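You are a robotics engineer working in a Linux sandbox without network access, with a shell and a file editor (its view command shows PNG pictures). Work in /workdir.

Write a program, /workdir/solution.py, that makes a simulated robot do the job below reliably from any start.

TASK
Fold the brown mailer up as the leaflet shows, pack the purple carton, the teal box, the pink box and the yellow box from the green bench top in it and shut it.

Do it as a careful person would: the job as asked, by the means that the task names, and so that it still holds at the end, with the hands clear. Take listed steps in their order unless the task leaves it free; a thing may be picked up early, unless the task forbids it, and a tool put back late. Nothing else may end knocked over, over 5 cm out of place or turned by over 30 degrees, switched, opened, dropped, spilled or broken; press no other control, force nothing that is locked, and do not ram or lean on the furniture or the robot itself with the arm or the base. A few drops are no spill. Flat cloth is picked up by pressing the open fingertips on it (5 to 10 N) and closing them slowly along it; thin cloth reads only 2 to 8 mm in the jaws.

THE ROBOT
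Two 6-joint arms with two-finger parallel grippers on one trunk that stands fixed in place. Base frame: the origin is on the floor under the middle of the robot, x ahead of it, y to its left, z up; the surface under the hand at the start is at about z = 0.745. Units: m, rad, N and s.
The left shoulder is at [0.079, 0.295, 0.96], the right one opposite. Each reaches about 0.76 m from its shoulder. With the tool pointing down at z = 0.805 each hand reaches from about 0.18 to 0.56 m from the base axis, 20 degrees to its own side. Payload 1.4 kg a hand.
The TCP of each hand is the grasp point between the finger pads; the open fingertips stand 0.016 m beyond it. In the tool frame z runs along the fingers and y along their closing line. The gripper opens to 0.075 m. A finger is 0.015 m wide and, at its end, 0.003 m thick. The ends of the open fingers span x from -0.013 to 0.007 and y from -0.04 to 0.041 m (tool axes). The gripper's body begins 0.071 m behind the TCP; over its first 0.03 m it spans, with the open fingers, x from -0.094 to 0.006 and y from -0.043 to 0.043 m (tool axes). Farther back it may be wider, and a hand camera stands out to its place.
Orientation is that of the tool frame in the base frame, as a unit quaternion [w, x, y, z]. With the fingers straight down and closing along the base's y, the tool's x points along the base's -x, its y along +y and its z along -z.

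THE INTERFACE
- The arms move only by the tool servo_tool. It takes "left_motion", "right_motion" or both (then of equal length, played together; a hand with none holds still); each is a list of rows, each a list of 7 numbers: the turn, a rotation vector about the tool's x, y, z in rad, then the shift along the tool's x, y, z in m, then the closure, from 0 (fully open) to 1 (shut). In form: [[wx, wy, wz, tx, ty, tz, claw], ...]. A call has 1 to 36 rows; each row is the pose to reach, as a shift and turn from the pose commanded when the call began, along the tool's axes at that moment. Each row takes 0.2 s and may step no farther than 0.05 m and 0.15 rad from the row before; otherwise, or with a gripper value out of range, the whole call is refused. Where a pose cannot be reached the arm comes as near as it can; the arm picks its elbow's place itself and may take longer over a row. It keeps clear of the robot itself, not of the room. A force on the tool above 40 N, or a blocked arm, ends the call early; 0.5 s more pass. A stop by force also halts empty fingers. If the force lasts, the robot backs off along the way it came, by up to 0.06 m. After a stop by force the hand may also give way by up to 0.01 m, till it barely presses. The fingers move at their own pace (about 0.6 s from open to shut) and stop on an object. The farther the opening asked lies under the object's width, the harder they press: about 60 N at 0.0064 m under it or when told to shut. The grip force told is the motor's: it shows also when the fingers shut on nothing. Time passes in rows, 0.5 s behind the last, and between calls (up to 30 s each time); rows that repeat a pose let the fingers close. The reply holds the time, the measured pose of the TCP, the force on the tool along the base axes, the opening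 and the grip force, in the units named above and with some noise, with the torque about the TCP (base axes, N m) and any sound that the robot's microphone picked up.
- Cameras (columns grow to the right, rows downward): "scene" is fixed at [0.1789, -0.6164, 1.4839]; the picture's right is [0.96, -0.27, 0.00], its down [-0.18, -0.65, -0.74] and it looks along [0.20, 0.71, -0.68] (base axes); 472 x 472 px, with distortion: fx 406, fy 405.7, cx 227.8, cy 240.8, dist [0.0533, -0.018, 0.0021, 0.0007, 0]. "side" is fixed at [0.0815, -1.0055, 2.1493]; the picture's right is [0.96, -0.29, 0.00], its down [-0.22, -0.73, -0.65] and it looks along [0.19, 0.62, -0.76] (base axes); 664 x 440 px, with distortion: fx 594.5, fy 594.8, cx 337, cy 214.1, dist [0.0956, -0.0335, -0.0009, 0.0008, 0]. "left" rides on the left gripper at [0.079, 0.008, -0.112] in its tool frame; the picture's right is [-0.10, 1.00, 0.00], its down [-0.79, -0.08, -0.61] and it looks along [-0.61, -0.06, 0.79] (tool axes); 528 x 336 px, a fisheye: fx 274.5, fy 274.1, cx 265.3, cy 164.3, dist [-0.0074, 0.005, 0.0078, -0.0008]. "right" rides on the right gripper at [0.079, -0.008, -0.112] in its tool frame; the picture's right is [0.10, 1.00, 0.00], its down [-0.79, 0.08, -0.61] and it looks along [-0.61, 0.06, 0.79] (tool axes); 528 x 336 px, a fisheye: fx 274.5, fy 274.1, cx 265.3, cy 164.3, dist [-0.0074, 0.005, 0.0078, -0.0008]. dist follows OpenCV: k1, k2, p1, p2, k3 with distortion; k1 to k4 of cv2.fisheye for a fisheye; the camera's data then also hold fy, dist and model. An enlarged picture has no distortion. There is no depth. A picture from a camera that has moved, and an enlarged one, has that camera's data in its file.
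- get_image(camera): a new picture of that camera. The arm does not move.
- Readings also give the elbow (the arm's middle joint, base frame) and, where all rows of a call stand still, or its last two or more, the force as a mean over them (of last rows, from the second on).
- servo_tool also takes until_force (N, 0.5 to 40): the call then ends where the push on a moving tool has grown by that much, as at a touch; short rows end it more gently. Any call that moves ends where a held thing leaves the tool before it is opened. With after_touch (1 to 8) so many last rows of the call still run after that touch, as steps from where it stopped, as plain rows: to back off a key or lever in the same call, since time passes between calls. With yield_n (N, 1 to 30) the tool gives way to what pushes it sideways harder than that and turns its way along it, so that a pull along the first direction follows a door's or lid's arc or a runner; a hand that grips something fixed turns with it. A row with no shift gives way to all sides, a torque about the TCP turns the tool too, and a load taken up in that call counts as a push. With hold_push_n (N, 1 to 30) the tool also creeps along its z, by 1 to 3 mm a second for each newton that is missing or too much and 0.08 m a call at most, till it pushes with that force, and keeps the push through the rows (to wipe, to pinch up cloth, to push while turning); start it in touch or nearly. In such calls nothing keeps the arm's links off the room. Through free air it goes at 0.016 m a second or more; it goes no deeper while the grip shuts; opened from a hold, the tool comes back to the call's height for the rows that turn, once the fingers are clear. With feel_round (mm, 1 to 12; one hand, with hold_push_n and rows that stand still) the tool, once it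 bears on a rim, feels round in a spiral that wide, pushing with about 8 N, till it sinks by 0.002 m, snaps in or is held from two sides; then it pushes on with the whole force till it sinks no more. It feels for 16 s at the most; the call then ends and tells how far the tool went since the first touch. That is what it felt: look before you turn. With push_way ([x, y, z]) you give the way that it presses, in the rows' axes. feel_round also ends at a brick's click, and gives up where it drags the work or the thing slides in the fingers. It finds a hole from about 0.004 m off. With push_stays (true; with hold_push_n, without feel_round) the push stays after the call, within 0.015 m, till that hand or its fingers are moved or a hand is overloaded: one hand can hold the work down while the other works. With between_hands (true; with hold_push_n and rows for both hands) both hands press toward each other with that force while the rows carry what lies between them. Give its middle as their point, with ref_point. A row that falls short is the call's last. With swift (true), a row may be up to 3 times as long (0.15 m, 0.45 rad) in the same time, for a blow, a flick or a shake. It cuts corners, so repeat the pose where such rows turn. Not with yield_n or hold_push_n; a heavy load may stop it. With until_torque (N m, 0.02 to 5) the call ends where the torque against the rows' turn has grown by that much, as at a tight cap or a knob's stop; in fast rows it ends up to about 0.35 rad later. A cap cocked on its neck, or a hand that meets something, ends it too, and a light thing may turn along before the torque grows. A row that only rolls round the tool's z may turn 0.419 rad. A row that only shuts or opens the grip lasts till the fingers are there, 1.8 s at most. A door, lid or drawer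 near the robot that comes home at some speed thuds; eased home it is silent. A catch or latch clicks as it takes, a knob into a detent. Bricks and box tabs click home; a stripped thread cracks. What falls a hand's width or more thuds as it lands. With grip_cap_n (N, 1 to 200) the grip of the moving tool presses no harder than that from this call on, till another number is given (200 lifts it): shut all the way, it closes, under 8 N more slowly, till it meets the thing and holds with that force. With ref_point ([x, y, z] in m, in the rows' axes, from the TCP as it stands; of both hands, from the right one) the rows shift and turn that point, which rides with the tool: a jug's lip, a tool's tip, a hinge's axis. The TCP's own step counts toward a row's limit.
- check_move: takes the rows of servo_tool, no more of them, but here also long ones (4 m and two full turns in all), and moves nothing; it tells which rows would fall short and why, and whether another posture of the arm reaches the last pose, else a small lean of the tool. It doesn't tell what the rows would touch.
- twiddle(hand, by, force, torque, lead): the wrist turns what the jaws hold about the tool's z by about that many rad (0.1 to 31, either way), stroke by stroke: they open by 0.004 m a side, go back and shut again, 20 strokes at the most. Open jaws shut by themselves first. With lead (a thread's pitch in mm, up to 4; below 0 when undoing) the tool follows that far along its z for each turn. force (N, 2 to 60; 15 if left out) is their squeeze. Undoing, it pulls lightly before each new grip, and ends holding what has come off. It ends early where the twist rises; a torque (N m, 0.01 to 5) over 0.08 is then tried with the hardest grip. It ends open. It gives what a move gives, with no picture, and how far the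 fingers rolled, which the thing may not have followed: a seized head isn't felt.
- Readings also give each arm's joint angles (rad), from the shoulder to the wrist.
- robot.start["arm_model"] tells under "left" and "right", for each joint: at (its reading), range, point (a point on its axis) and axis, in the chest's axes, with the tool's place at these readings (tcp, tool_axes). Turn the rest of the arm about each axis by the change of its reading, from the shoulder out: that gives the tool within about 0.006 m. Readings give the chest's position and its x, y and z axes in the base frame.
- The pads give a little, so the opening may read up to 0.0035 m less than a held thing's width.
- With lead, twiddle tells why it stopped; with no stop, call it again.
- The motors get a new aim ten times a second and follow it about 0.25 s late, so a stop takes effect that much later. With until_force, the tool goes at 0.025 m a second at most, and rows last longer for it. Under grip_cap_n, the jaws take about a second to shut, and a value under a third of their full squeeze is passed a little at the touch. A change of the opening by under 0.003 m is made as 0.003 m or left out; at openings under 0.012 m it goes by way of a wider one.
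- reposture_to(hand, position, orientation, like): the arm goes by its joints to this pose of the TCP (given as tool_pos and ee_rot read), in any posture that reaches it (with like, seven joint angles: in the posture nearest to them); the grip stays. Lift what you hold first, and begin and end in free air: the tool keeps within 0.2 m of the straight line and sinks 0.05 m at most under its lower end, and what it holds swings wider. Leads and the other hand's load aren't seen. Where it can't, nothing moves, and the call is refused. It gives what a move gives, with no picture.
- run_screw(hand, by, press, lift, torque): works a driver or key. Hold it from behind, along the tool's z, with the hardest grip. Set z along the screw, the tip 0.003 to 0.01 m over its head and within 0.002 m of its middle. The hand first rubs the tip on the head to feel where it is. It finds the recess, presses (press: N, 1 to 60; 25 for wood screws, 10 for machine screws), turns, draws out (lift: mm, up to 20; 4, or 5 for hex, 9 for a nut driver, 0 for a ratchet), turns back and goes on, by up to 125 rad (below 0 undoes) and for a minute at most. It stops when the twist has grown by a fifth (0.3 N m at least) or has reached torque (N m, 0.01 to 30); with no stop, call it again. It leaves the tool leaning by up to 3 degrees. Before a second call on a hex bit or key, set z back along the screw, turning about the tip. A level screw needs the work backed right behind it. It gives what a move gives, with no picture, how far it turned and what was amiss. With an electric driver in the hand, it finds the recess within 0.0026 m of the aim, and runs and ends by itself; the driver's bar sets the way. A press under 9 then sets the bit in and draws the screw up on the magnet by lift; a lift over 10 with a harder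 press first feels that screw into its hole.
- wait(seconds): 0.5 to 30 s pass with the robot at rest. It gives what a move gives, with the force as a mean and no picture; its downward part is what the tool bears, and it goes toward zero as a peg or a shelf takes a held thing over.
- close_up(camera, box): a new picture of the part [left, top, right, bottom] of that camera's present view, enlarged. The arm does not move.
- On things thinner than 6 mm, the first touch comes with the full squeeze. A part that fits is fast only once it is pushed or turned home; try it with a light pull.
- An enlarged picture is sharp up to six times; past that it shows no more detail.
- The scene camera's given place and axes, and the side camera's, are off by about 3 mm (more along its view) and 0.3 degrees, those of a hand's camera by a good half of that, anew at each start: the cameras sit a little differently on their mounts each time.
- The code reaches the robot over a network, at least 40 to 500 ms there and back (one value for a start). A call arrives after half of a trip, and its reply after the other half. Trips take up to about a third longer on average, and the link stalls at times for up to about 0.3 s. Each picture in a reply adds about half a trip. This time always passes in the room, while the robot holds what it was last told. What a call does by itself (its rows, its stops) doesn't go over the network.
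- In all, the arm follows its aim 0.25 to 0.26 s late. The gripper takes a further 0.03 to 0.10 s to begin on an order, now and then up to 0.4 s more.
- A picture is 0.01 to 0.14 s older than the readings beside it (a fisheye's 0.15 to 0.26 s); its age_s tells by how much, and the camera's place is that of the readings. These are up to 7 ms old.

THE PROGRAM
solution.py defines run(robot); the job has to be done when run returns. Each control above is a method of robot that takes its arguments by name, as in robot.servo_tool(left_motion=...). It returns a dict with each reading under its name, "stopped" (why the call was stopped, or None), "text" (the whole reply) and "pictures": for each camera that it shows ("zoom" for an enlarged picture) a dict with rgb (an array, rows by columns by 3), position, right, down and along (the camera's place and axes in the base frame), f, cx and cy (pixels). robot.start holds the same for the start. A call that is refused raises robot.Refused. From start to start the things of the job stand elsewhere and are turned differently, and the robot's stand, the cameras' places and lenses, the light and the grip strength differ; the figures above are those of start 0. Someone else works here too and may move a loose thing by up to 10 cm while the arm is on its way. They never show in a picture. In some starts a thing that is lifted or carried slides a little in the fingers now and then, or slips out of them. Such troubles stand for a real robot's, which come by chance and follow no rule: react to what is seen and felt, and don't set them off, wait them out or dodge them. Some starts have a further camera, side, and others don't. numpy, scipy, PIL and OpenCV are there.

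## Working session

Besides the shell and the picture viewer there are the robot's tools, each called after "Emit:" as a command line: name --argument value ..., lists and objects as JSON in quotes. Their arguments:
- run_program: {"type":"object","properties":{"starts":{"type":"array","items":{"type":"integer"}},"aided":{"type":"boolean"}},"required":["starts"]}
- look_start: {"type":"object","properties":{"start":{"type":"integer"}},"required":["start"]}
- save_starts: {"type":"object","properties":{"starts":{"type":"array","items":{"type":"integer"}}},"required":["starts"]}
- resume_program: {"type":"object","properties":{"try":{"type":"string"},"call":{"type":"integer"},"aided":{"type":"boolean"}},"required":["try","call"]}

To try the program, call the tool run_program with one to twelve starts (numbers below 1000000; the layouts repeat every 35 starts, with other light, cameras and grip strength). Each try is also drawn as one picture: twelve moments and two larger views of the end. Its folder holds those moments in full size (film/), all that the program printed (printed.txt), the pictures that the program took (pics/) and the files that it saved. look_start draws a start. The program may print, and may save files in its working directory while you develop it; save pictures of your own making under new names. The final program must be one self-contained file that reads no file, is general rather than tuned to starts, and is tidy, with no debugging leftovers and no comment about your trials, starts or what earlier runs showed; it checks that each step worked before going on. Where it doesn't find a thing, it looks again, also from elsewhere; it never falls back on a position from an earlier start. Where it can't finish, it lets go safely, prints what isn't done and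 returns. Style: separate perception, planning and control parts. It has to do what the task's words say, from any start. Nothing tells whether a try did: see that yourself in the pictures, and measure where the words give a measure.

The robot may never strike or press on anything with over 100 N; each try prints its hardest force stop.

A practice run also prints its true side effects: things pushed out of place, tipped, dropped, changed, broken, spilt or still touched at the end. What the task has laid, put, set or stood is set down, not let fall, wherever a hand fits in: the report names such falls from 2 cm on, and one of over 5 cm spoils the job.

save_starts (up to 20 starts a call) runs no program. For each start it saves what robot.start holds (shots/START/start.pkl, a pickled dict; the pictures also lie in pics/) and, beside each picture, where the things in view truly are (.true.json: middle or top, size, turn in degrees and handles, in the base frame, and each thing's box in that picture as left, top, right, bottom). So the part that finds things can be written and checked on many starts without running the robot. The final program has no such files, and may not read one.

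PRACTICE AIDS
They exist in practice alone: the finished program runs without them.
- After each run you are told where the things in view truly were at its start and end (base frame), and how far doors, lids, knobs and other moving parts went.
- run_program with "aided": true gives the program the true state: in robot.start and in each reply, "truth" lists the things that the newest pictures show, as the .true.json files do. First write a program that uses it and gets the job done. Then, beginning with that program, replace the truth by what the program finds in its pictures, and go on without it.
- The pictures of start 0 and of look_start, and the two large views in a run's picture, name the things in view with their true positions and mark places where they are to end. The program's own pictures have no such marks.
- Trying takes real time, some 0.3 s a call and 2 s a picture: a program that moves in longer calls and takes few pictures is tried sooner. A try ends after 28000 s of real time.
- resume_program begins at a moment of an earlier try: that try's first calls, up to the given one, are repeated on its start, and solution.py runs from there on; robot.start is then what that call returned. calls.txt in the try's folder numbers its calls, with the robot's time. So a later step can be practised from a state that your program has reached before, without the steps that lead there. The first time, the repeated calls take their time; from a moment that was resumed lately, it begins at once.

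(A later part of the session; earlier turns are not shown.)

```bash
cd /workdir; cat src/4_planning.py
```

```text
# ======================================================================================
# Planning
# ======================================================================================

class Target:
    """A pose of the fingertips, the jaws' opening, and the force and torque to exert there."""

    def __init__(self, tip, opening=None, force=(0, 0, 0), torque=(0, 0, 0)):
        self.tip, self.opening = tip, opening
        self.force, self.torque = np.array(force, float), np.array(torque, float)

    def pressing(self, force, at=(0, 0, 0)):
        """With a further force, at a point given in the tool's axes."""
        torque = np.cross(self.tip[:3, :3] @ at, force)
        return Target(self.tip, self.opening, self.force + force, self.torque + torque)

    def opened(self, opening):
        return Target(self.tip, opening, self.force, self.torque)

    def relaxed(self):
        return Target(self.tip, self.opening)

    def backed(self, distance):
        return Target(self.tip @ shift(z=-distance), self.opening)

    def shifted(self, x=0, y=0, z=0):
        return Target(shift(x, y, z) @ self.tip, self.opening)

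    def moved(self, matrix):
        axes = matrix[:3, :3]
        return Target(matrix @ self.tip, self.opening, axes @ self.force, axes @ self.torque)

    def mirrored(self):
        flip = np.array([-1, 1, 1])
        tip = np.diag([*flip, 1]) @ self.tip @ np.diag([1, -1, 1, 1])
        return Target(tip, self.opening, flip * self.force, -flip * self.torque)

    def toward(self, other, share):
        return Target(between(self.tip, other.tip, share), other.opening,
                      self.force + share * (other.force - self.force),
                      self.torque + share * (other.torque - self.torque))


def for_hand(hand, targets):
    """Targets on the mailer's right side, or their mirror images for the left hand."""
    return {hand: [target if hand == "right" else target.mirrored() for target in targets]}


def fingertip(point, attitude, opening=0):
    return Target(pose(leaning(*attitude), point), opening)


def behind(panel, angles, x, y, gap=0):
    """A point at a gap from the outer face of a panel."""
    return carried(panel_poses(angles)[panel], (x, y, -CARD / 2 - gap))


def inward(panel, angles):
    return panel_poses(angles)[panel][:3, 2]


def pushing(panel, angles, x, y, gap, attitude, force):
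    """Shut fingers that push on the outer face of a panel."""
    point = np.maximum(behind(panel, angles, x, y, gap), (-np.inf, -np.inf, 7))
    return fingertip(point, attitude).pressing(force * inward(panel, angles))


def pinching(panel, angles, x, y, pointing, face):
    """Jaws on both faces of a panel, pointing along a direction of the blank."""
    along = unit([*pointing, 0])
    axes = np.column_stack([np.cross(face * Z, along), face * Z, along])
    return Target(panel_poses(angles)[panel] @ pose(axes, (x, y, 0)), 0)


# ---- Where to look from (base frame) -------------------------------------------------

def watching(hand):
    """Beside the work, with the hand's camera on it."""
    return fingertip((315, 15 - SIDE[hand] * 185, 975), (25, -SIDE[hand] * 112, 180), WIDEST)


def resting(hand):
    return fingertip((300, -SIDE[hand] * 265, 925), (0, 180, 180), WIDEST)


def surveying(hand):
    """Places from which one hand sees its half of the bench."""
    return [fingertip((x, -SIDE[hand] * y, z), (lean, -SIDE[hand] * azimuth, 180), WIDEST)
            for x, y, z, lean, azimuth in ((270, 200, 965, 0, 180), (470, 160, 955, 32, 180),
                                           (470, 340, 955, 30, 195), (290, 370, 950, 0, 180))]


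def calibrating(hand, blank):
    """Varied postures from which the hand's camera sees the flat blank."""
    x, y = np.clip(blank[:2, 3], (350, -50), (420, 80))
    side = -SIDE[hand]
    postures = [(0, 150, 900, 0, 0, 0), (100, 140, 840, -.5, -.3, 1.4), (-20, 170, 830, -.6, 0, 1.5),
                (60, 120, 830, 0, -.5, .7), (-30, 130, 850, 0, 0, -.1), (80, 180, 880, -.3, -.6, 0),
                (0, 190, 820, .15, -.1, 1.2), (40, 120, 860, -.7, -.2, .6)]
    return [Target(pose(rotation([rx * side, ry, 0]) @ rotation([0, 0, -rz * side]) @ leaning(0, 180, 180),
                        (x + dx, y + side * dy, z)), 0) for dx, dy, z, rx, ry, rz in postures]


# ---- Moving the boxes ----------------------------------------------------------------

RELAY = (370, 15)           # where the right hand leaves a box for the left
HOVER = 85
# Balls around the open hand: x, y, z from the fingertips, and the radius.
HAND_HULL = np.array([(0, 38, 0, 6), (0, -38, 0, 6), (0, 50, -82, 14), (0, -50, -82, 14), (-85, 35, -94, 14),
                      (-85, -35, -94, 14), (89, 0, -126, 18), (-44, 0, -160, 42), (-44, 0, -200, 48)], float)


def box_grasp(box, lean, azimuth):
    """The tip's pose in a box's frame, with level jaws that lean toward an azimuth."""
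    axes = leaning(lean, azimuth, 180)
    height = box.size[2] / 2 - 4 + 5 * abs(sind(lean))
    return pose(axes, np.append(axes[:2, 2] * 6, height))


def box_grasps(box):
    """All ways to take a box, best first: the grasp, the same once the jaws have squared it, its width."""
    choices = [(azimuth, twist, box.size[1], abs(twist)) for azimuth in (0, 180)
               for twist in ((0, -10, 10, -20, 20) if box.size[1] > 30 else (0, -15, 15, -30, 30))]
    if box.size[0] < WIDEST - 10:
        choices += [(azimuth, 0, box.size[0], box.size[0] / 2 - 10) for azimuth in (-90, 90)]
    grasps = [(cost + .4 * abs(lean - 12), lean, azimuth, twist, width)
              for azimuth, twist, width, cost in choices for lean in (-38, -30, -20, -10, 0, 12, 22, 30, 38)]
    return [(box_grasp(box, lean, azimuth + twist), box_grasp(box, lean, azimuth), width)
            for _, lean, azimuth, twist, width in sorted(grasps)]


def can_stand(arm, tips, bench, others, margin):
    """For many tip poses: does the arm reach them, and the hand miss trunk, sill and other boxes?"""
    centres, radii = tips[:, None, :3, 3] + HAND_HULL[:, :3] @ tips[:, :3, :3].swapaxes(1, 2), HAND_HULL[:, 3]
    beside_trunk = np.maximum((centres[..., [0, 2, 2]] - (180, 890, 800)) * (1, 1, -1), 0)
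    clear = length(beside_trunk) > radii
    clear &= centres[..., 1] + radii < bench.left - bench.SILL_DEPTH * (centres[..., 2] + radii > bench.SILL_UNDERSIDE)
    for box in others:
        beyond = np.abs(carried(inverse(box.place), centres) - Z * box.size[2] / 2) - box.size / 2
        clear &= length(np.maximum(beyond, 0)) > radii + 6
    return clear.all(1) & (arm.margins(tips) > margin)


def can_take(arm, places, grasp, bench, others, margin):
    """For many places of a box: can the hand come down to this grasp on it?"""
    tips = np.array(places).reshape(-1, 4, 4) @ grasp
    return np.all([can_stand(arm, tips @ shift(z=-back), bench, others, margin) for back in (0, 40, HOVER)], axis=0)


def plan_transfer(arm, box, bench, others, places):
    """The best grasp that takes a box to one of the places, which come in order of preference."""
    places = np.array(places).reshape(-1, 4, 4)
    turns = np.abs(wrapped(np.degrees(np.arctan2(places[:, 1, 0], places[:, 0, 0])) - bench_place(box.place)[2]))
    plans = []
    for rank, (grasp, squared, width) in enumerate(box_grasps(box)):
        if len(plans) < 12 and can_take(arm, [box.place], grasp, bench, others, .15)[0]:
            for index in np.flatnonzero(can_take(arm, places, squared, bench, others, .15) & (turns < 140))[:20]:
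                way = [shift(z=20) @ between(box.place, places[index], share) @ squared for share in np.linspace(0, 1, 9)]
                if can_stand(arm, np.array(way), bench, [], .08).all():
                    plans.append((rank + 60 * index / len(places), rank, grasp, squared, width, places[index]))
                    break
    return min(plans)[2:] if plans else None


def parking_places(arm, box, bench, others):
    """Places at the bench's left end, clear of the folding, from which the box can be packed."""
    row = bench.parking_row
    spots = [(x, row + y) for y in (0, 30, 60, -30, -60) for x in np.arange(max(bench.front + 50, 280), bench.back - 60, 10)
             if (y >= 0 or x > 520)
             and all(length(other.place[:2, 3] - (x, row + y)) > box.radius + other.radius + 5 for other in others)]
    places = [on_bench(x, y, yaw) for x, y in sorted(spots, key=lambda spot: spot[0] + 2 * abs(spot[1] - row))
              for yaw in sorted(range(-165, 181, 15), key=lambda yaw: abs(sind(yaw - 20)))]
    usable = np.any([can_take(arm, places, grasp, bench, others, .25) for grasp in packing_grasps(box)], axis=0)
    return list(itertools.compress(places, usable))


def dragging(arm, box):
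    """The stroke of shut fingers that press on a far box and draw it nearer."""
    away = unit((box.place[:3, 3] - arm.shoulder) * (1, 1, 0))
    attitude = (52, np.degrees(np.arctan2(-away[1], -away[0])), 90 * arm.side)
    start = fingertip(box.place[:3, 3] + 4 * away + box.size[2] * Z, attitude)
    return start, start.shifted(*-110 * away).pressing(-2 * away)


def carrying_height(box, place, others):
    """As low as the boxes along the way allow."""
    way = np.linspace(box.place[:2, 3], place[:2, 3], 20)
    return max([15] + [other.size[2] + 10 for other in others
                       if length(way - other.place[:2, 3]).min() < box.radius + other.radius + 25])


# Where each box goes in the mailer: x, y, the way its length runs, and its tilt about the mailer's
# x and y, which keeps the fingers off the walls. The wings and the tuck come down outside these.
PACKING = {"purple carton": (24, 34, 180, 21, 0), "pink box": (-45, -3, -90, 0, 11),
           "teal box": (4, -15, -90, 0, 0), "yellow box": (52, -14, -90, 0, -13)}


def packing_grasps(box):
    return [box_grasp(box, 25 if box.size[1] > 30 else 12, azimuth) for azimuth in (0, 180)]


def packed_pose(box):
    """The box's pose in the mailer at the moment when its lowest edge touches the floor."""
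    x, y, yaw, about_x, about_y = PACKING[box.name]
    tilted = pose(rotation(np.radians([about_x, about_y, 0])) @ rotation(Z * np.radians(yaw)), (x, y, 0))
    return shift(z=CARD - carried(tilted, box.corners)[:, 2].min()) @ tilted


# ---- Sliding the blank (base frame) --------------------------------------------------

PRESSING_SPOTS = folded(inner_points(15, 14), {}) * (1, 1, 0)


def next_slide(place, goal, bench):
    """A place on the way to the goal that one stroke reaches."""
    yaw, wanted = bench_place(place)[2], bench_place(goal)[2]
    middle, end = carried(place, BLANK_MIDDLE), carried(goal, BLANK_MIDDLE)
    if abs(wrapped(wanted - yaw)) > 32:
        turned = on_bench(0, 0, yaw + 35 * np.sign(wrapped(wanted - yaw)))
        end[0] = min(end[0], bench.back - 10 - carried(turned, BORDER - BLANK_MIDDLE)[:, 0].max())
        end[0] = max(end[0], bench.front + 90)
    else:
        turned = on_bench(0, 0, yaw + 1.12 * wrapped(wanted - yaw))
    end = middle + (end - middle) * min(1.1, 110 / (length(end - middle) + 1))
    return pose(turned[:3, :3], end) @ shift(*-BLANK_MIDDLE)


def sliding(arm, start, end, bench):
    """The stroke of one hand that presses on the blank and takes it from start to end."""
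    centred = shift(*BLANK_MIDDLE)
    places = [between(start @ centred, end @ centred, share) @ inverse(centred) for share in np.linspace(0, 1, 9)]
    tracks = np.array([carried(place, PRESSING_SPOTS) for place in places]).swapaxes(0, 1) + Z
    wanted = carried(places[4], BLANK_MIDDLE) - (25, 135 * arm.side, 0)
    for track in sorted(tracks, key=lambda track: length((track[4] - wanted) * (.7, 1, 0))):
        stroke, nearest = [], track[:, 0].min()
        for point, step in zip(track, np.diff(track, axis=0, prepend=track[:1])):
            away = point - arm.shoulder
            lean = min(np.interp(length(away[:2]), (300, 560), (12, 30)), np.interp(nearest, (250, 400), (-22, 30)))
            stroke.append(fingertip(point, (lean, np.degrees(np.arctan2(-away[1], -away[0])), 180))
                          .pressing(3.6 * unit(step) - 8 * Z))
        if nearest > max(bench.front + 25, 250) and arm.margins([target.tip for target in stroke]).min() > .25:
            return stroke
    raise Failed("the blank lies out of reach")


# ---- The front and back walls (from here on in the mailer's frame) -------------------

FRONT_DEPTH = 68
HOLDING_DOWN = fingertip((-25, 32, 1), (20, 150, 90))


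def spanning_front(angle, span, inner=0, outer=0, height=-3):
    """One pad on the front wall's crease and one at its edge, each pressing down so hard."""
    crease = np.array([55, -59, CARD])
    edge = carried(panel_poses({"front": angle})["front"], (55, -127, 0)) + Z * CARD / 2
    way = unit(edge - crease - Z * CARD * (angle <= 0))
    axes = np.column_stack([-X, -way, np.cross(X, way)]) @ rotation(Y * np.radians(-10))
    target = Target(pose(axes, crease + Z * height + way * span / 2 - 6 * axes[:, 0]), span)
    return target.pressing(-inner * Z, (6, span / 2, 0)).pressing(-outer * Z, (6, -span / 2, 0))


def front_push(angle, force):
    """The fingers lift the front wall from below at first, then push it over."""
    low = max(0, 56 - angle)
    return pushing("front", {"front": angle}, 52, -127 + 12 * cosd(low), 3 + 12 * sind(low), (25, -92, 90), force)


def front_hold(angle):
    return pinching("front", {"front": angle}, 45, -105, (0, 1), -1)


def propped(place, angle):
    """The blank tilted up on its right and far corners, so that a hand gets under its left."""
    return place @ turn_about((240, 53, 0), (-94, 162, 0), angle)


def back_hold(angle, slant=29, x=-118, y=108):
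    return pinching("back", {"back": angle}, x, y, (cosd(slant), -sind(slant)), -1)


def back_turn(start, angle):
    """In the base frame: the back wall is turned up while the blank comes down and swings round."""
    x, y, yaw = bench_place(start)
    x, yaw, tilt = lookup(angle, [(0, x, yaw, 24), (30, x, -60, 12), (60, 410, -75, 0), (100, 420, -88, 0)])
    moment = 30 + 2 * angle
    target = back_hold(angle).moved(propped(on_bench(x, y, yaw), tilt))
    down = moment / 118 + np.interp(angle, (70, 130), (0, 2))
    return Target(target.tip, 0, -down * Z, .6 * moment * on_bench(x, y, yaw)[:3, 0])


# ---- The ears and side walls (planned on the right side) -----------------------------

def handle(angle):
    return pinching("front", {"front": angle}, 65, -85, (-sind(20), cosd(20)), -1)


def ear_push(wall, wall_angle, angle, effort=1, gap=3):
    if wall == "back":
        give, azimuth = lookup(angle, [(0, 0, 20), (30, 3, 16), (60, 1.5, 12), (90, 0, 9.7), (150, -5, 5)])
        attitude, y = (42, azimuth, -15), 78
    else:
        give, attitude, y = 0, (38, np.interp(angle, (0, 60, 140), (-20, 0, 10)), 180), -78
    ear = f"right {wall} ear"
    return pushing(ear, {wall: wall_angle + give, ear: angle}, 135, y, gap, attitude, effort * (.5 + angle / 200))


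def ear_hold(back, ear):
    return pinching("right back ear", {"back": back, "right back ear": ear}, 122, 88, (-sind(42), -cosd(42)), 1)


def side_jaws(point, outward, forward, opening=0, force=(0, 0, 0)):
    """Jaws that close along x, with the inner pad at a point, leaning outward and to the robot."""
    axes = axes_along(-np.array([sind(outward), -sind(forward) * cosd(outward), cosd(forward) * cosd(outward)]), -Y)
    return Target(pose(axes, point - axes[:, 1] * opening / 2), opening).pressing(force, (0, opening / 2, 0))


def side_roll(outer, curl, inset=30):
    """One pad raises the side and curls it over; the other comes down outside the outer wall."""
    angles, total = {"right outer": outer, "right top": curl / 2, "right inner": curl / 2}, outer + curl
    outward, forward = lookup(total, [(0, 60, 0), (60, 55, 5), (135, 22, 15), (195, 18, 20), (250, 0, 20)])
    slant = max(0, 107 - outward - total)
    point = behind("right inner", angles, 240 - inset * cosd(slant), -10, 2 + inset * sind(slant))
    span = (np.interp(total, (200, 245), (118, 104)) - point[0]) / cosd(outward)
    axes = panel_poses(angles)["right inner"]
    target = side_jaws(point, outward, forward, min(WIDEST, np.interp(total, (138, 165), (0, 1)) * span),
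                       np.interp(total, (0, 135, 270), (.3, .7, 1.8)) * axes[:3, 2])
    return target.pressing(np.interp(curl, (100, 135), (0, 2.5)) * axes[:3, 0])


def side_hold(height, forward=20):
    return side_jaws(np.array([94.7, -10, height]), 0, forward)


# ---- The lid -------------------------------------------------------------------------

WING_HEIGHT = 122


def wing_jaws(point, opening):
    """Jaws from the side, closing along y, with the front pad at a point."""
    return fingertip(point + Y * opening / 2, (68, 0, 180), opening)


def wing_push(angle, effort=1, gap=3, lever=40):
    """The front pad folds the wing in, while the other comes behind the lid."""
    angles = {**WALLS_UP, "right wing": angle}
    point = behind("right wing", angles, 87.4 + lever, WING_HEIGHT + 57.6, gap)
    force = effort * np.interp(angle, (0, 20, 150), (0, .6, 1.8)) * inward("right wing", angles)
    return wing_jaws(point, max(0, 72 - point[1])).pressing(force)


WING_PINCH = wing_jaws(np.array([65, 60.4 - 2 * CARD, WING_HEIGHT]), 2 * CARD).opened(0)


def tuck_push(angle, force, gap=3):
    attitude = (np.interp(angle, (0, 90, 125), (38, 20, 30)), -90, 180)
    return pushing("tuck", {**WALLS_UP, "tuck": angle}, -20, 290, gap + 14 * sind(max(0, 38 - angle)), attitude, force)


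def lid_turn(angle):
    return turn_about((0, 59, 69.4), X, angle)


def on_lid(panel, lid, tuck, distance, gap=0):
    """A point on the outside of the lid or the tuck, at a distance from the crease between them."""
    return behind(panel, {**WALLS_UP, "lid": lid, "tuck": tuck}, 30, 242 + distance * (1 if panel == "tuck" else -1), gap)


def lid_jaws(pad, slope, opening, rear=False, force=(0, 0, 0)):
    """Jaws astride the tuck's crease, with the front or the rear pad at a point."""
    way, sign = Y * cosd(slope) + Z * sind(slope), -1 if rear else 1
    tip = pose(axes_along(np.cross(way, X), X), pad + sign * way * opening / 2)
    return Target(tip, opening).pressing(force, (0, sign * opening / 2, 0))
```

```bash
cd /workdir; cat src/5_control.py src/hook.py
```

```text
# ======================================================================================
# Control
# ======================================================================================

class Slipped(Failed):
    """What a hand carried has left it."""


class Order:
    """What is commanded to one hand in one row, and what that is meant to bring about."""

    def __init__(self, target, tcp, ordered, planned, way):
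        self.target, self.tcp, self.ordered, self.planned, self.way = target, tcp, ordered, planned, way


class Hand:
    """One arm's state. Its soft joints are commanded beyond their aim, by friction and load."""

    STIFFNESS = np.array([80e3, 80e3, 80e3, 10e3, 10e3, 10e3])      # N mm / rad
    LAG_RISING = np.array([8, 23, 15, 22, 18, 20]) / 1000           # rad
    LAG_FALLING = np.array([6, 29, 20, 27, 20, 20]) / 1000

    def __init__(self, name, start):
        self.name, self.arm = name, Arm(name, start)
        self.read(start)
        self.restart()

    def read(self, reply):
        w, *xyz = reply[f"{self.name}_ee_rot"]
        self.tcp = pose(Rotation.from_quat([*xyz, w]).as_matrix(), np.array(reply[f"{self.name}_tool_pos"]) * 1000)
        self.joints = np.array(reply[f"{self.name}_joint angles"])[JOINTS]
        self.width = reply[f"{self.name}_grip_width"] * 1000

    def restart(self):
        """Takes the measured pose as the commanded one, as the robot does after a stop."""
        target = Target(self.arm.true_tip(self.joints), min(self.width, WIDEST))
        self.order, self.sent = Order(target, self.tcp, self.joints, self.joints, np.zeros(6)), self.tcp

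    @property
    def aim(self):
        return self.order.target

    @property
    def lag(self):
        return self.order.ordered - self.joints

    @property
    def links(self):
        return self.joints - self.arm.unread(self.lag)

    @property
    def tip(self):
        return self.arm.true_tip(self.links)

    def softness(self, way):
        """How far the tip gives for each newton along a direction."""
        torques = self.arm.torques(self.order.planned, way, np.zeros(3))
        return (1 + Arm.GIVE) * (torques ** 2 / self.STIFFNESS).sum()

    def orders(self, targets, from_reading):
        way, last, orders = self.order.way.copy(), (self.links if from_reading else self.order.planned).copy(), []
        for target in targets:
            joints = self.arm.joints_for(target.tip)
            moving = np.abs(joints - last) > .002
            way[moving], last[moving] = np.sign(joints - last)[moving], joints[moving]
            lag = way * np.where(way > 0, self.LAG_RISING, self.LAG_FALLING)
            lag += self.arm.torques(joints, target.force, target.torque) / self.STIFFNESS
            ordered = np.clip(joints + lag + self.arm.unread(lag), self.arm.low + .01, self.arm.high - .01)
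            orders.append(Order(target, self.arm.chain(ordered)[0] @ inverse(TIP), ordered, joints, way.copy()))
        return orders

    def row(self, order):
        step = inverse(self.sent) @ order.tcp
        closure = float(np.clip(1 - order.target.opening / WIDEST, 0, 1))
        return [*rotation_vector(step).tolist(), *(step[:3, 3] / 1000).tolist(), closure]


class Rig:
    """Plays paths of targets on the robot."""

    ROW_TIME, MOST_ROWS = 0.2, 36

    def __init__(self, robot):
        self.robot, self.heard = robot, ""
        self.hands = {name: Hand(name, robot.start) for name in HANDS}

    def move(self, frame=np.eye(4), speed=150, spin=40, hold=0, grip=None, from_reading=False, carrying=False, **paths):
        """Takes each named hand through its targets, which are given in a frame."""
        current = {name: self.hands[name].aim for name in paths}
        steps = {name: [] for name in paths}
        last = max(len(path) for path in paths.values()) - 1
        for index in range(last + 1):
            wanted = {name: path[min(index, len(path) - 1)].moved(frame) for name, path in paths.items()}
            count = 1
            for name, target in wanted.items():
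                target.opening = current[name].opening if target.opening is None else target.opening
                distance, angle = apart(current[name].tip, target.tip)
                seconds = max(distance / speed, angle / spin, length(target.force - current[name].force) / 30)
                count = max(count, int(np.ceil(seconds / self.ROW_TIME - 1e-6)))
            shares = np.arange(1, count + 1) / count
            if hold and index == last and count > 2 and speed >= 130:       # eased, so that the arm does not swing
                shares = np.insert(shares, -1, 1 - .3 / count)
            for name in paths:
                steps[name] += [current[name].toward(wanted[name], share) for share in shares]
            current = wanted
        orders = [self.hands[name].orders(steps[name], from_reading) for name in paths]
        rows = [dict(zip(paths, row)) for row in zip(*orders)]
        self.heard = ""
        self._play(rows + rows[-1:] * hold, {} if grip is None else {"grip_cap_n": grip}, carrying)

    def settle(self, name):
        """Takes out what friction has left of a hand's error in free air."""
        for _ in range(2):
            if apart(self.hands[name].tip, self.hands[name].aim.tip)[0] > 2:
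                self.move(**{name: [self.hands[name].aim]}, from_reading=True, hold=1)

    def wait(self, seconds):
        self._read(self.robot.wait(seconds=seconds))

    def _read(self, reply):
        self.heard += str(reply.get("heard") or "")
        for hand in self.hands.values():
            hand.read(reply)

    def _within_limits(self, rows):
        """Puts rows in between where a step is longer than the robot allows."""
        last, result = {name: hand.sent for name, hand in self.hands.items()}, []
        for row in rows:
            count = int(np.max([np.divide(apart(last[name], row[name].tcp), (49, 8.4)) for name in row])) + 1
            result += [{name: Order(order.target, between(last[name], order.tcp, (k + 1) / count), order.ordered,
                                    order.planned, order.way) for name, order in row.items()} for k in range(count)]
            last = {name: order.tcp for name, order in row.items()}
        return result

    def _play(self, rows, options, carrying):
        rows = self._within_limits(rows)
        while rows:
            batch, rows = rows[:self.MOST_ROWS], rows[self.MOST_ROWS:]
            motions = {f"{name}_motion": [self.hands[name].row(row[name]) for row in batch] for name in batch[0]}
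            reply = self.robot.servo_tool(**motions, **options)
            self._read(reply)
            for name, order in batch[-1].items():
                self.hands[name].order, self.hands[name].sent = order, order.tcp
            stop = reply["stopped"] or ""
            if "left the tool" in stop and not carrying:
                # Card that gives way in the jaws stops the call and slackens both hands: go on.
                for hand in self.hands.values():
                    hand.sent = hand.tcp
                idle = {name: hand.order for name, hand in self.hands.items() if name not in batch[0]}
                self._play([idle] if idle else [], {}, False)
                done = re.search(r"row (\d+)", stop)
                rows = self._within_limits(batch[min(int(done[1]) if done else len(batch), len(batch) - 1):] + rows)
            elif stop or "out of reach" in reply["text"]:
                for name in HANDS if stop else batch[0]:
                    self.hands[name].restart()
                raise Slipped(stop) if "left the tool" in stop else Failed(stop or "an arm fell short")


class Eyes:
    """Takes pictures, and gives them the true poses of their cameras."""

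    def __init__(self, robot, hands):
        self.robot, self.hands = robot, hands
        pictures = robot.start["pictures"]
        self.lenses = {name: Lens(picture) for name, picture in pictures.items()}
        self.seats = {name: inverse(self._bearer(name)) @ camera_pose(picture) for name, picture in pictures.items()}
        self.fixed = {name: np.eye(4) for name in pictures if name not in HANDS}
        self.tints = {}

    def _bearer(self, camera):
        return self.hands[camera].tcp @ TIP if camera in HANDS else np.eye(4)

    def _correction(self, camera):
        if camera not in HANDS:
            return self.fixed[camera]
        hand = self.hands[camera]
        return hand.tip @ hand.arm.mount(hand.arm.errors) @ inverse(self._bearer(camera))

    def _view(self, camera, picture):
        return View(picture, self._correction(camera) @ camera_pose(picture), self.tints[camera])

    def _steady(self, camera, take):
        """A picture that was taken after the camera had come to rest."""
        position = (self._bearer(camera) @ self.seats[camera])[:3, 3]
        for _ in range(3):
            picture, before = take(), position
            position = camera_pose(picture)[:3, 3]
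            if length(position - before) < 1.2:
                break
        return picture

    def whole(self, camera):
        picture = self._steady(camera, lambda: self.robot.get_image(camera=camera)["pictures"][camera])
        if camera not in self.tints:
            self.tints[camera] = bench_tint(picture["rgb"])
        return self._view(camera, picture)

    def close(self, camera, points):
        """An enlarged view of some points."""
        lens = self.lenses[camera]
        place = self._correction(camera) @ self._bearer(camera) @ self.seats[camera]
        pixels = lens.project(carried(inverse(place), points))
        size = np.array([lens.width, lens.height])
        margin = 30 * lens.focal[0] / length(points.mean(0) - place[:3, 3])
        low = np.clip(pixels.min(0) - margin, 0, size - 60)
        high = np.clip(pixels.max(0) + margin, low + 60, size)
        box = [int(value) for value in (*low, *high)]
        return self._view(camera, self._steady(camera, lambda: self.robot.close_up(camera=camera, box=box)["pictures"]["zoom"]))


import os, pickle, sys, time, traceback, copy

def _short(k):
    k=k.replace('brown mailer ','').replace('wall top','top').replace(' wall','').replace('lid wing','wing').replace('tuck flap','tuck')
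    return k
def _tiny(k): return k.replace('right ','R').replace('left ','L').replace('front ear','fe').replace('back ear','be').replace('front','f').replace('back','b')
def _f(v,d=0): return '('+' '.join(f'{x:.{d}f}' for x in v)+')'

class Spy:
    def __init__(s,robot):
        s.r,s.n,s.start,s.Refused,s.things,s.t=robot,0,robot.start,robot.Refused,{},0
        s.out=open('log.txt','w');s.take(robot.start);s.shown={};s.offset=np.eye(4);s.pics=[];s.fric=[]
    def take(s,r):
        s.t=r.get('t',s.t);s.last=r
        if r.get('truth') is not None:
            s.fresh={t['name'] for t in r['truth']}
            for t in r['truth']: s.things[t['name']]=t
    def __getattr__(s,name):
        def call(**k):
            try: r=getattr(s.r,name)(**k)
            except s.Refused as e: s.say('!! refused',name,e);raise
            s.n+=1;s.take(r)
            if r.get('stopped') or 'out of reach' in r['text'] or r.get('heard'):
                s.say('!!' if not r.get('heard') or r.get('stopped') else '..',*[l for l in r['text'].split('\n') if not l.startswith(('t:','left_','right_','left joint','right joint','chest','stops so far'))])
            return r
        return call
    def say(s,*a): print(f'#{s.n} {s.t:.0f}s',*a,file=s.out,flush=True)
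    def angles(s): return {_short(k):t['now'] for k,t in s.things.items() if 'now' in t and k.startswith('brown')}
    def true_place(s,name='brown mailer'):
        t=s.things.get(name)
        if t: return s.offset@on_bench(t['centre'][0]*1000,t['centre'][1]*1000,t['yaw']+(90 if name!='brown mailer' else 0))
    def news(s):
        out=[]
        for k,v in s.angles().items():
            if abs(v-s.shown.get(k,0))>=2: s.shown[k]=v;out.append(f'{_tiny(k)}={v:.0f}')
        for k in ('brown mailer',*BOX_SIZES):
            t=s.things.get(k)
            if t:
                v=np.r_[np.array(t['centre'])*1000-[0,0,745],t['yaw'],t.get('tilt',0)]
                if np.abs(v-s.shown.get(k,999)).max()>=3: s.shown[k]=v;out.append(('M' if k[0]=='b' else k[:2])+_f(v))
        return ' '.join(out)

def _caller():
    f=sys._getframe(2);names=[]
    while f and len(names)<2:
        if isinstance(f.f_locals.get('self'),Job) and f.f_code.co_name not in('move','until','attempt','look','pick','locate') and f.f_code.co_name[0] not in '<_': names.append(f.f_code.co_name)
        f=f.f_back
    return names[0] if names else '?'

def _slim(p): return {**{k:v for k,v in p.items() if k!='rgb'},'png':cv2.imencode('.png',p['rgb'])[1]}

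def run(robot):
    spy=Spy(robot);resume=HOOK.get('resume');states={};looks=[]
    if resume:
        first,st=pickle.load(open(f'/workdir/runs/{resume[0]}/states.pkl','rb'));st=st[resume[1]];spy.start=first;spy.n=resume[1]
    first=spy.start
    job=Job(spy);rig=job.rig
    if resume:
        for h,hand in job.hands.items():
            hand.read(robot.start);e,hand.sent,(tip,op,F,M),rest=st['hands'][h];hand.arm.errors=e;hand.order=Order(Target(tip,op,F,M),*rest)
        for k,v in st['job'].items(): setattr(job,k,v)
        job.bench=st['bench'] and Bench(*st['bench'])
        for k,v in st['boxes'].items(): job.boxes[k].__dict__.update(v)
        job.eyes.fixed,job.eyes.tints,spy.offset=st['fixed'],st['tints'],st['offset'];spy.things={**st['things'],**spy.things}
    def save(step):
        states[spy.n]=copy.deepcopy(dict(step=step,hands={h:(x.arm.errors,x.sent,(x.aim.tip,x.aim.opening,x.aim.force,x.aim.torque),(x.order.tcp,x.order.ordered,x.order.planned,x.order.way)) for h,x in job.hands.items()},
            bench=job.bench and (job.bench.front,job.bench.back,job.bench.left),job={k:v for k,v in job.__dict__.items() if k not in('rig','hands','eyes','boxes','bench') and not callable(v)},boxes={k:b.__dict__ for k,b in job.boxes.items()},fixed=job.eyes.fixed,tints=job.eyes.tints,offset=spy.offset,things=spy.things))
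    def dump():
        pickle.dump((first,states),open('states.pkl','wb'));pickle.dump(looks,open('looks.pkl','wb'));pickle.dump(spy.fric,open('fric.pkl','wb'))
    move0=rig.move
    def move(frame=np.eye(4),**k):
        try: move0(frame,**k)
        except Failed as e: spy.say('!! failed',_caller(),e);raise
        L=[];W=job.place if job.place is not None else np.eye(4)
        for h in HANDS:
            if h in k:
                x=job.hands[h];T,A=inverse(W)@x.tip,inverse(W)@x.aim.tip;F=W[:3,:3].T@x.aim.force;r=np.degrees(rotation_vector(T@inverse(A)))
                L.append(f"{h[0]}{_f(A[:3,3])}e{_f((T-A)[:3,3])}"+(f'r{_f(r)}' if length(r)>3 else '')+(f'F{_f(F)}' if length(F)>.5 else '')+(f'w{x.width:.1f}' if abs(x.width-x.aim.opening)>1.5 else ''))
                if length(F)<.01: spy.fric.append((h,x.order.way.copy(),x.order.ordered-x.joints,x.joints,k.get('hold',0),_caller()))
        spy.say(_caller(),*L,'|',spy.news())
    rig.move=move
    init0=View.__init__
    def init(v,picture,place,tint): init0(v,picture,place,tint);v.raw=(picture,tint)
    View.__init__=init
    def keep(kind,views,**k): looks.append(dict(kind=kind,n=spy.n,who=_caller(),views=[(_slim(v.raw[0]),v.place,v.raw[1]) for v in views],true=spy.true_place(),angles=spy.angles(),things=copy.deepcopy(spy.things),offset=spy.offset,**copy.deepcopy(k)))
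    G=globals();fit0=G['fit_mailer']
    def fit(views,place,angles,unsure,*a,**k):
        t=time.process_time();out=fit0(views,place,angles,unsure,*a,**k);t=time.process_time()-t;keep('mailer',views,place=place,given=angles,unsure=unsure,out=out)
        p,a,mis=out;T=spy.true_place();TA=spy.angles()
        if T is None:
            spy.say('LOOK',_caller(),_f(bench_place(p)),' '.join(f'{_tiny(k)}={a[k]:.0f}' for k in unsure),f'mis {mis:.3f}');return out
        d=bench_place(inverse(T)@p);bad=[k for k in unsure if k in TA and abs(a[k]-TA[k])>10];off=length(np.array(d[:2]))>6 or abs(d[2])>3.5
        spy.say('LOOK',_caller(),'d'+_f(d,1),' '.join(f'{_tiny(k)}={a[k]:.0f}/{TA.get(k,np.nan):.0f}' for k in unsure),f'mis {mis:.3f} {t:.1f}s','!! OFF' if (bad or off) and job.bench is not None else '')
        if HOOK.get('fix') and job.bench is not None and (bad or off or mis>.05): return (T if off else p),{**a,**{k:TA[k] for k in bad}},0
        return out
    G['fit_mailer']=fit
    cam0=G['fit_camera']
    def cam(view,blank,place,*a):
        out=cam0(view,blank,place,*a);keep('camera',[view],blank=blank,place=place,out=out)
        spy.say('CAM',None if out is None else _f(apart(view.place,out),1));return out
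    G['fit_camera']=cam
    bench0=G['measure_bench']
    def bench(views):
        out=bench0(views);keep('bench',views);spy.say('BENCH',_f((out.front,out.back,out.left)));return out
    G['measure_bench']=bench
    cal0=job.calibrate
    def cal():
        ok=cal0();T=spy.true_place()
        if T is not None: spy.offset=job.place@inverse(T)@spy.offset
        spy.say('CAL',ok,'' if T is None else _f(bench_place(inverse(T)@job.place),1),*[_f(x.arm.errors/Arm.ERROR_SIZES,1) for x in job.hands.values()]);return ok
    job.calibrate=cal
    acal0=Arm.calibrate
    def acal(a,S):
        m=acal0(a,S)
        if len(S)>=7: spy.say('ARM',a.side,_f(m,1))
        return m
    Arm.calibrate=acal
    loc0=job.locate
    def locate(box,views,near=None):
        was=box.place;ok=loc0(box,views,near);T=spy.true_place(box.name);keep('box',views,name=box.name,near=near,out=box.place if ok else None,mailer=job.place)
        d=None if T is None or not ok else bench_place(inverse(T)@box.place);d=d and (d[0],d[1],wrapped(d[2],180))
        off=T is not None and (not ok or length(np.array(d[:2]))>7 or abs(d[2])>8)
        spy.say('BOX',box.colour,ok,_f(bench_place(box.place)) if ok else '','d'+_f(d,1) if d else '','!! OFF' if off else '')
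        if off and HOOK.get('fix') and box.name in spy.fresh: box.place=on_bench(*bench_place(T),job.ground_at(T[:3,3]));return True
        return ok
    job.locate=locate
    look0=job.look
    def look(*a,**k):
        look0(*a,**k);save('look')
    job.look=look
    global print
    import builtins
    def print(*a,**k):
        if 'file' not in k: spy.say('!! PRINT',*a)
        builtins.print(*a,**k)
    try:
        if HOOK.get('script'): exec(HOOK['script'],dict(G,job=job,spy=spy,rig=rig));return
        steps=job.steps()[HOOK.get('first',0):HOOK.get('last',99)]
        for name,step in steps:
            save(name);dump();spy.say('== STEP',name,'|',spy.news())
            try: step()
            except (Failed,robot.Refused) as e:
                print(f'Stopped in {name}: {e}');save('failed');job.let_go();break
        else: save('end');spy.say('== END',spy.news(),{_tiny(k):round(v) for k,v in spy.angles().items()})
    except Exception:
        print(traceback.format_exc())
    finally: dump()
```

```bash
cd /workdir; sed -n 1,330p src/6_job.py
```

```text
# ======================================================================================
# The job
# ======================================================================================

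class Job:
    """The steps of the job. Each looks whether it has worked, and tries again if not."""

    def __init__(self, robot):
        self.rig = Rig(robot)
        self.hands = self.rig.hands
        self.eyes = Eyes(robot, self.hands)
        self.boxes = {name: Box(name, size) for name, size in BOX_SIZES.items()}
        self.place, self.bench, self.carrier = None, None, None
        self.angles = dict.fromkeys(PANELS, 0.0)

    def steps(self):
        return [("find the mailer and the boxes", self.survey),
                ("clear the boxes out of the way", self.clear_bench),
                ("raise the front wall", self.raise_front_wall),
                ("raise the back wall", self.raise_back_wall),
                ("fold the ears in", self.fold_ears),
                ("roll the side walls in", self.roll_sides),
                ("pack the boxes", self.pack),
                ("fold the lid's flaps and shut it", self.shut_lid)]

    # ---- Shared means ----------------------------------------------------------------

    def move(self, **arguments):
        """Moves in the mailer's frame."""
        self.rig.move(self.place, **arguments)

    def aim(self, hand):
        """The hand's present target in the mailer's frame."""
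        return self.hands[hand].aim.moved(inverse(self.place))

    def until(self, done, action, trouble, tries=3, unsure=None):
        """Repeats an action until it has worked."""
        for _ in range(tries):
            if done():
                return
            try:
                action()
            except Failed as failure:
                print(f"Trying again: {failure}.")
                self.let_go()
                if unsure is not None:
                    self.look(HANDS, unsure)
        if not done():
            raise Failed(trouble)

    def let_go(self):
        """Sets down what is carried, opens both hands and takes them away."""
        if self.carrier:
            hand, height = self.carrier
            self.carrier, aim = None, self.hands[hand].aim
            self.rig.move(**{hand: [aim.shifted(z=height - aim.tip[2, 3])]}, speed=50)
        self.rig.move(**{name: [hand.aim.relaxed()] for name, hand in self.hands.items()}, grip=200)
        for name, hand in self.hands.items():
            free = hand.aim.opened(min(WIDEST, max(hand.width + 12, 28)))
            if hand.aim.tip[2, 3] < 920:
                self.rig.move(**{name: [free, free, free.backed(60)]})
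            self.rig.move(**{name: [resting(name)]})

    def look(self, hands, unsure=None):
        """Measures the mailer's place, and the angles in `unsure`, with free hands and fixed cameras."""
        unsure = unsure or {}
        away = {hand: [watching(hand)] for hand in hands if apart(self.hands[hand].aim.tip, watching(hand).tip)[0] > 1}
        if away:
            self.rig.move(**away, speed=220, hold=1)
        cameras = [*hands, *self.eyes.fixed]
        for wide in (False, True):
            if wide:
                yaws = bench_place(self.place)[2] + np.arange(-60, 61, 10)
                self.place = search_mailer([self.eyes.whole(camera) for camera in cameras], self.angles, yaws)
            points = carried(self.place, folded(OUTLINES, self.angles))
            views = [self.eyes.close(camera, points) for camera in cameras]
            place, angles, misfit = fit_mailer(views, self.place, self.angles, unsure)
            if misfit < .05:
                break
        if misfit > .15:
            raise Failed("the mailer does not look as it should")
        self.place, self.angles = place, angles

    def grasp(self, hand, target, opening, widths, lead=70):
        """Comes in along the fingers, shuts them and checks what they hold."""
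        wide = target.opened(opening)
        self.move(**{hand: [wide.backed(lead), wide.backed(25), wide]}, hold=1)
        self.rig.settle(hand)
        self.shut(hand, widths)

    def shut(self, hand, widths):
        self.rig.move(**{hand: [self.hands[hand].aim.opened(0)]}, hold=3, grip=200)
        if not widths[0] < self.hands[hand].width < widths[1]:
            raise Failed(f"the {hand} hand has missed its hold")

    def release(self, hand, opening=30, lead=70):
        slack = self.hands[hand].aim.relaxed()
        free = slack.opened(opening)
        self.rig.move(**{hand: [slack, free, free, free.backed(lead), resting(hand).opened(opening)]})

    def bring(self, hand, hold, place, weight):
        """Slides the mailer, held so, to a place and presses it on the bench there."""
        self.rig.move(place, **{hand: [hold.shifted(z=2)]}, speed=80)
        self.place = place
        self.move(**{hand: [hold, hold.pressing(-weight * Z)]}, hold=1)

    def push_over(self, hand, target_at, stages, holder):
        """Pushes a panel over in stages, fitting the force to how far the fingers trail."""
        extra, ends = 0, [*stages, stages[-1], stages[-1]]
        for start, end in zip(ends, ends[1:]):
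            path = [target_at(angle, extra) for angle in np.linspace(start, end, int((end - start) / 8) + 2)[1:]]
            self.move(**{hand: path, OTHER[hand]: [holder(target) for target in path]}, speed=50, hold=1)
            way = self.place[:3, :3] @ unit(target_at(end, 5).force)
            lag = (self.hands[hand].aim.tip - self.hands[hand].tip)[:3, 3] @ way
            if end == stages[-1] and lag < 2:
                break
            extra = np.clip(extra + .9 * lag / self.hands[hand].softness(way), -3, 5)
        return extra

    # ---- Finding things --------------------------------------------------------------

    def survey(self):
        for _ in range(3):
            if self.calibrate():
                break
        else:
            raise Failed("the flat mailer was not found")
        views = []
        for postures in zip(*[surveying(hand) for hand in HANDS]):
            self.rig.move(**{hand: [posture] for hand, posture in zip(HANDS, postures)}, speed=220, hold=1)
            views += [self.eyes.whole(hand) for hand in HANDS]
        self.bench = measure_bench(views)
        self.calibrate_fixed_cameras()
        for box in self.boxes.values():
            if not self.locate(box, views):
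                self.find(box)

    def calibrate(self):
        """Finds the blank, and from views of it the errors of both arms' readings."""
        self.rig.move(**{hand: surveying(hand)[:1] for hand in HANDS}, hold=1)
        views = [self.eyes.whole(camera) for camera in (*HANDS, *self.eyes.fixed)]
        blank = search_mailer(views, {}, np.arange(-180, 180, 10))
        blank = fit_mailer(views, blank, {}, {})[0]
        sightings = {hand: [] for hand in HANDS}
        for postures in zip(*[[watching(hand), *calibrating(hand, blank), watching(hand)] for hand in HANDS]):
            self.rig.move(**{hand: [posture] for hand, posture in zip(HANDS, postures)}, speed=200, hold=1)
            for name, hand in self.hands.items():
                view = self.eyes.whole(name)
                camera = fit_camera(view, blank, aim_camera(view, blank) if len(sightings[name]) < 3 else view.place, 1)
                if camera is not None:
                    seen = camera @ inverse(view.place) @ hand.tip @ hand.arm.mount(hand.arm.errors)
                    sightings[name].append((hand.joints, hand.lag, seen))
                    hand.arm.calibrate(sightings[name])
        self.place, good = blank, True
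        for name, hand in self.hands.items():
            kept = sightings[name]
            if len(kept) >= 7:
                misses = hand.arm.calibrate(kept)
                kept = list(itertools.compress(kept, misses < max(2.5, 2.5 * np.median(misses))))
            if len(kept) < 7 or hand.arm.calibrate(kept).max() > 6:
                hand.arm.errors, good = 0 * hand.arm.errors, False
        return good

    def calibrate_fixed_cameras(self):
        """Corrects the fixed cameras against the blank, and gives up those that see too little of it."""
        cameras, self.eyes.fixed = self.eyes.fixed, {}
        self.look(HANDS)
        self.rig.move(**{hand: surveying(hand)[-1:] for hand in HANDS}, speed=220)
        self.eyes.fixed = cameras
        for camera in list(cameras):
            view = self.eyes.close(camera, carried(self.place, BORDER))
            place = fit_camera(view, self.place, aim_camera(view, self.place), .3)
            if place is None:
                del cameras[camera]
            else:
                cameras[camera] = place @ inverse(view.place) @ cameras[camera]

    def ground_at(self, point):
        """The height of what lies on the bench at a point: the blank or nothing."""
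        local = carried(inverse(self.place), point)
        flat = ["base"] if self.angles["back"] > 30 else PANELS
        return CARD if any(depth_in(PANELS[name][1], local) > 0 for name in flat) else 0

    def locate(self, box, views, near=None):
        point = search_box(views, box, near)
        place = None if point is None else fit_box(views, box, point, self.ground_at(point))
        if place is not None:
            box.place = place
        return place is not None

    def find(self, box):
        """Looks for a box all over the bench, from ever lower."""
        for drop in (0, 50):
            for postures in zip(*[[watching(hand), *surveying(hand)] for hand in HANDS]):
                self.rig.move(**{hand: [posture.shifted(z=-drop * (self.angles["back"] < 30))]
                                 for hand, posture in zip(HANDS, postures)}, speed=220, hold=1)
                if self.locate(box, [self.eyes.whole(camera) for camera in (*HANDS, *self.eyes.fixed)]):
                    return self.rig.move(**{hand: [resting(hand)] for hand in HANDS}, speed=220)
        raise Failed(f"the {box.name} was not found")

    # ---- Moving the boxes ------------------------------------------------------------

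    def others(self, box):
        return [other for other in self.boxes.values() if other is not box and not other.packed]

    def travel(self, hand, target):
        """Goes to a target above the boxes, whatever way the wrist has to turn."""
        here = self.hands[hand].aim
        here = here.shifted(z=max(0, 830 - here.tip[2, 3])).opened(target.opening)
        midway = Target(self.hands[hand].arm.halfway(here.tip, target.tip))
        self.rig.move(**{hand: [here, midway.shifted(z=max(0, 880 - midway.tip[2, 3])), target]}, speed=200, spin=50, hold=1)

    def draw_nearer(self, hand, box):
        start, end = dragging(self.hands[hand].arm, box)
        self.travel(hand, start.shifted(z=45))
        self.rig.move(**{hand: [start.shifted(z=8), start, start.pressing(-6 * Z)]}, speed=50, hold=1)
        self.rig.move(**{hand: [end.pressing(-6 * Z), end.relaxed(), end.shifted(z=70)]}, speed=60)
        box.place = shift(*.8 * (end.tip - start.tip)[:3, 3]) @ box.place
        self.travel(hand, surveying(hand)[1])
        if not self.locate(box, [self.eyes.whole(hand)], box.place[:2, 3]):
            self.find(box)

    def hover(self, hand, box, grasp):
        """Looks at a box from over its grasp. Tells whether it still lies where it was."""
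        target, was = Target(box.place @ grasp, WIDEST).backed(HOVER), box.place
        self.travel(hand, target)
        if not self.locate(box, [self.eyes.whole(hand)], was[:2, 3]):
            self.find(box)
            return False
        turn = wrapped(bench_place(box.place)[2] - bench_place(was)[2], 180)
        box.place = pose(was[:3, :3] @ rotation(Z * np.radians(turn)), box.place[:3, 3])
        return length((box.place - was)[:3, 3]) < 15 and abs(turn) < 12

    def pick(self, hand, box, grasp, squared, width):
        """Grips a box. Returns the tip's pose in the box's frame."""
        target = Target(box.place @ grasp, WIDEST)
        self.rig.move(**{hand: [target.backed(30), target]}, speed=90, hold=1)
        self.rig.settle(hand)
        self.rig.move(**{hand: [target.opened(0)]}, hold=6, grip=25)
        if not width - 5 < self.hands[hand].width < width + 2.5:
            self.rig.move(**{hand: [target, target, target.backed(HOVER)]}, grip=200)
            raise Slipped(f"the {box.name} is not in the jaws")
        miss = (inverse(target.tip) @ self.hands[hand].tip)[:3, 3]
        self.carrier = hand, target.tip[2, 3]
        return squared @ shift(miss[0], 0, miss[2])

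    def set_down(self, hand, target, room):
        """Lowers what is carried until it stands, and leaves it there."""
        self.rig.move(**{hand: [target.shifted(z=3), target.shifted(z=-1).pressing(-2 * Z)]}, speed=40, hold=1,
                      carrying=True)
        if (self.hands[hand].tip - target.tip)[2, 3] > 3:
            self.rig.move(**{hand: [target.shifted(z=-2).pressing(-5 * Z)]}, hold=1, carrying=True)
        free, self.carrier = target.opened(min(WIDEST, self.hands[hand].width + room)), None
        self.rig.move(**{hand: [free, free, free, free.backed(30), free.backed(HOVER)]}, speed=110, grip=200)

    def transfer(self, hand, box, places):
        """Takes a box to one of the places. Tells whether it has."""
        for _ in range(4):
            plan = plan_transfer(self.hands[hand].arm, box, self.bench, self.others(box), places)
            if plan is None:
                return False
            grasp, squared, width, place = plan
            if self.hover(hand, box, grasp):
                held = Target(self.pick(hand, box, grasp, squared, width))
                place = on_bench(*bench_place(place), self.ground_at(place[:3, 3]))
                height, start = carrying_height(box, place, self.others(box)), self.hands[hand].aim
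                try:
                    self.rig.move(**{hand: [start.shifted(z=height), held.moved(place).shifted(z=height)]},
                                  speed=130, carrying=True)
                    self.set_down(hand, held.moved(place), 30)
                except Slipped:
                    self.carrier, place = None, self.hands[hand].tip @ inverse(held.tip)
                    raise
                finally:
                    box.place = on_bench(*bench_place(place), self.ground_at(place[:3, 3]))
                return True
        return False

    def park(self, box):
        """Takes a box to the bench's left end, by way of the middle if need be."""
        relay = [on_bench(RELAY[0] + dx, RELAY[1], yaw) for dx in (0, 40) for yaw in range(-180, 180, 15)]
        for _ in range(6):
            hand = "left" if box.place[1, 3] > RELAY[1] - 50 else "right"
            if self.hands[OTHER[hand]].aim.tip[2, 3] < 920:
                self.rig.move(**{OTHER[hand]: [resting(OTHER[hand])]}, speed=220)
            try:
                if hand == "left" and self.transfer(hand, box, parking_places(
                        self.hands[hand].arm, box, self.bench, self.others(box))):
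                    return
                if not self.transfer(hand, box, relay):
                    self.draw_nearer(hand, box)
            except Failed as failure:
                print(f"Trying again: {failure}.")
                self.let_go()
        raise Failed(f"the {box.name} could not be moved")

    def clear_bench(self):
        def distance(box):
            return length(box.place[:2, 3] - self.hands["left" if box.place[1, 3] > 0 else "right"].arm.shoulder[:2])

        for box in sorted(self.boxes.values(), key=lambda box: (box.place[1, 3] < 0, distance(box))):
            self.park(box)
        self.rig.move(**{hand: [resting(hand)] for hand in HANDS}, speed=220)

    # ---- The front and back walls ----------------------------------------------------

    def slide_blank(self):
        goal = self.bench.for_front

        def there():
            distance, angle = apart(self.place, goal)
            return distance < 12 and angle < 6

        def stroke():
            end = next_slide(self.place, goal, self.bench)
            paths = {name: sliding(hand.arm, self.place, end, self.bench) for name, hand in self.hands.items()}
            self.rig.move(**{hand: [path[0].shifted(z=80), path[0].shifted(z=22)] for hand, path in paths.items()})
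            self.rig.move(**{hand: [path[0].shifted(z=7), path[0].relaxed(), path[0].relaxed().pressing(-3 * Z), path[0]]
                             for hand, path in paths.items()}, speed=40, hold=1)
            self.rig.move(**paths, speed=60)
            self.rig.move(**{hand: [path[-1].shifted(z=1).pressing(-2 * Z), path[-1].shifted(z=15), path[-1].shifted(z=70)]
                             for hand, path in paths.items()}, speed=100)
            self.place = between(self.place, end, .8)
            self.look(HANDS)

        self.until(there, stroke, "the blank would not slide into place", 14, {})

    def raise_front_wall(self):
        unsure = {"front": (-2, 110)}
```

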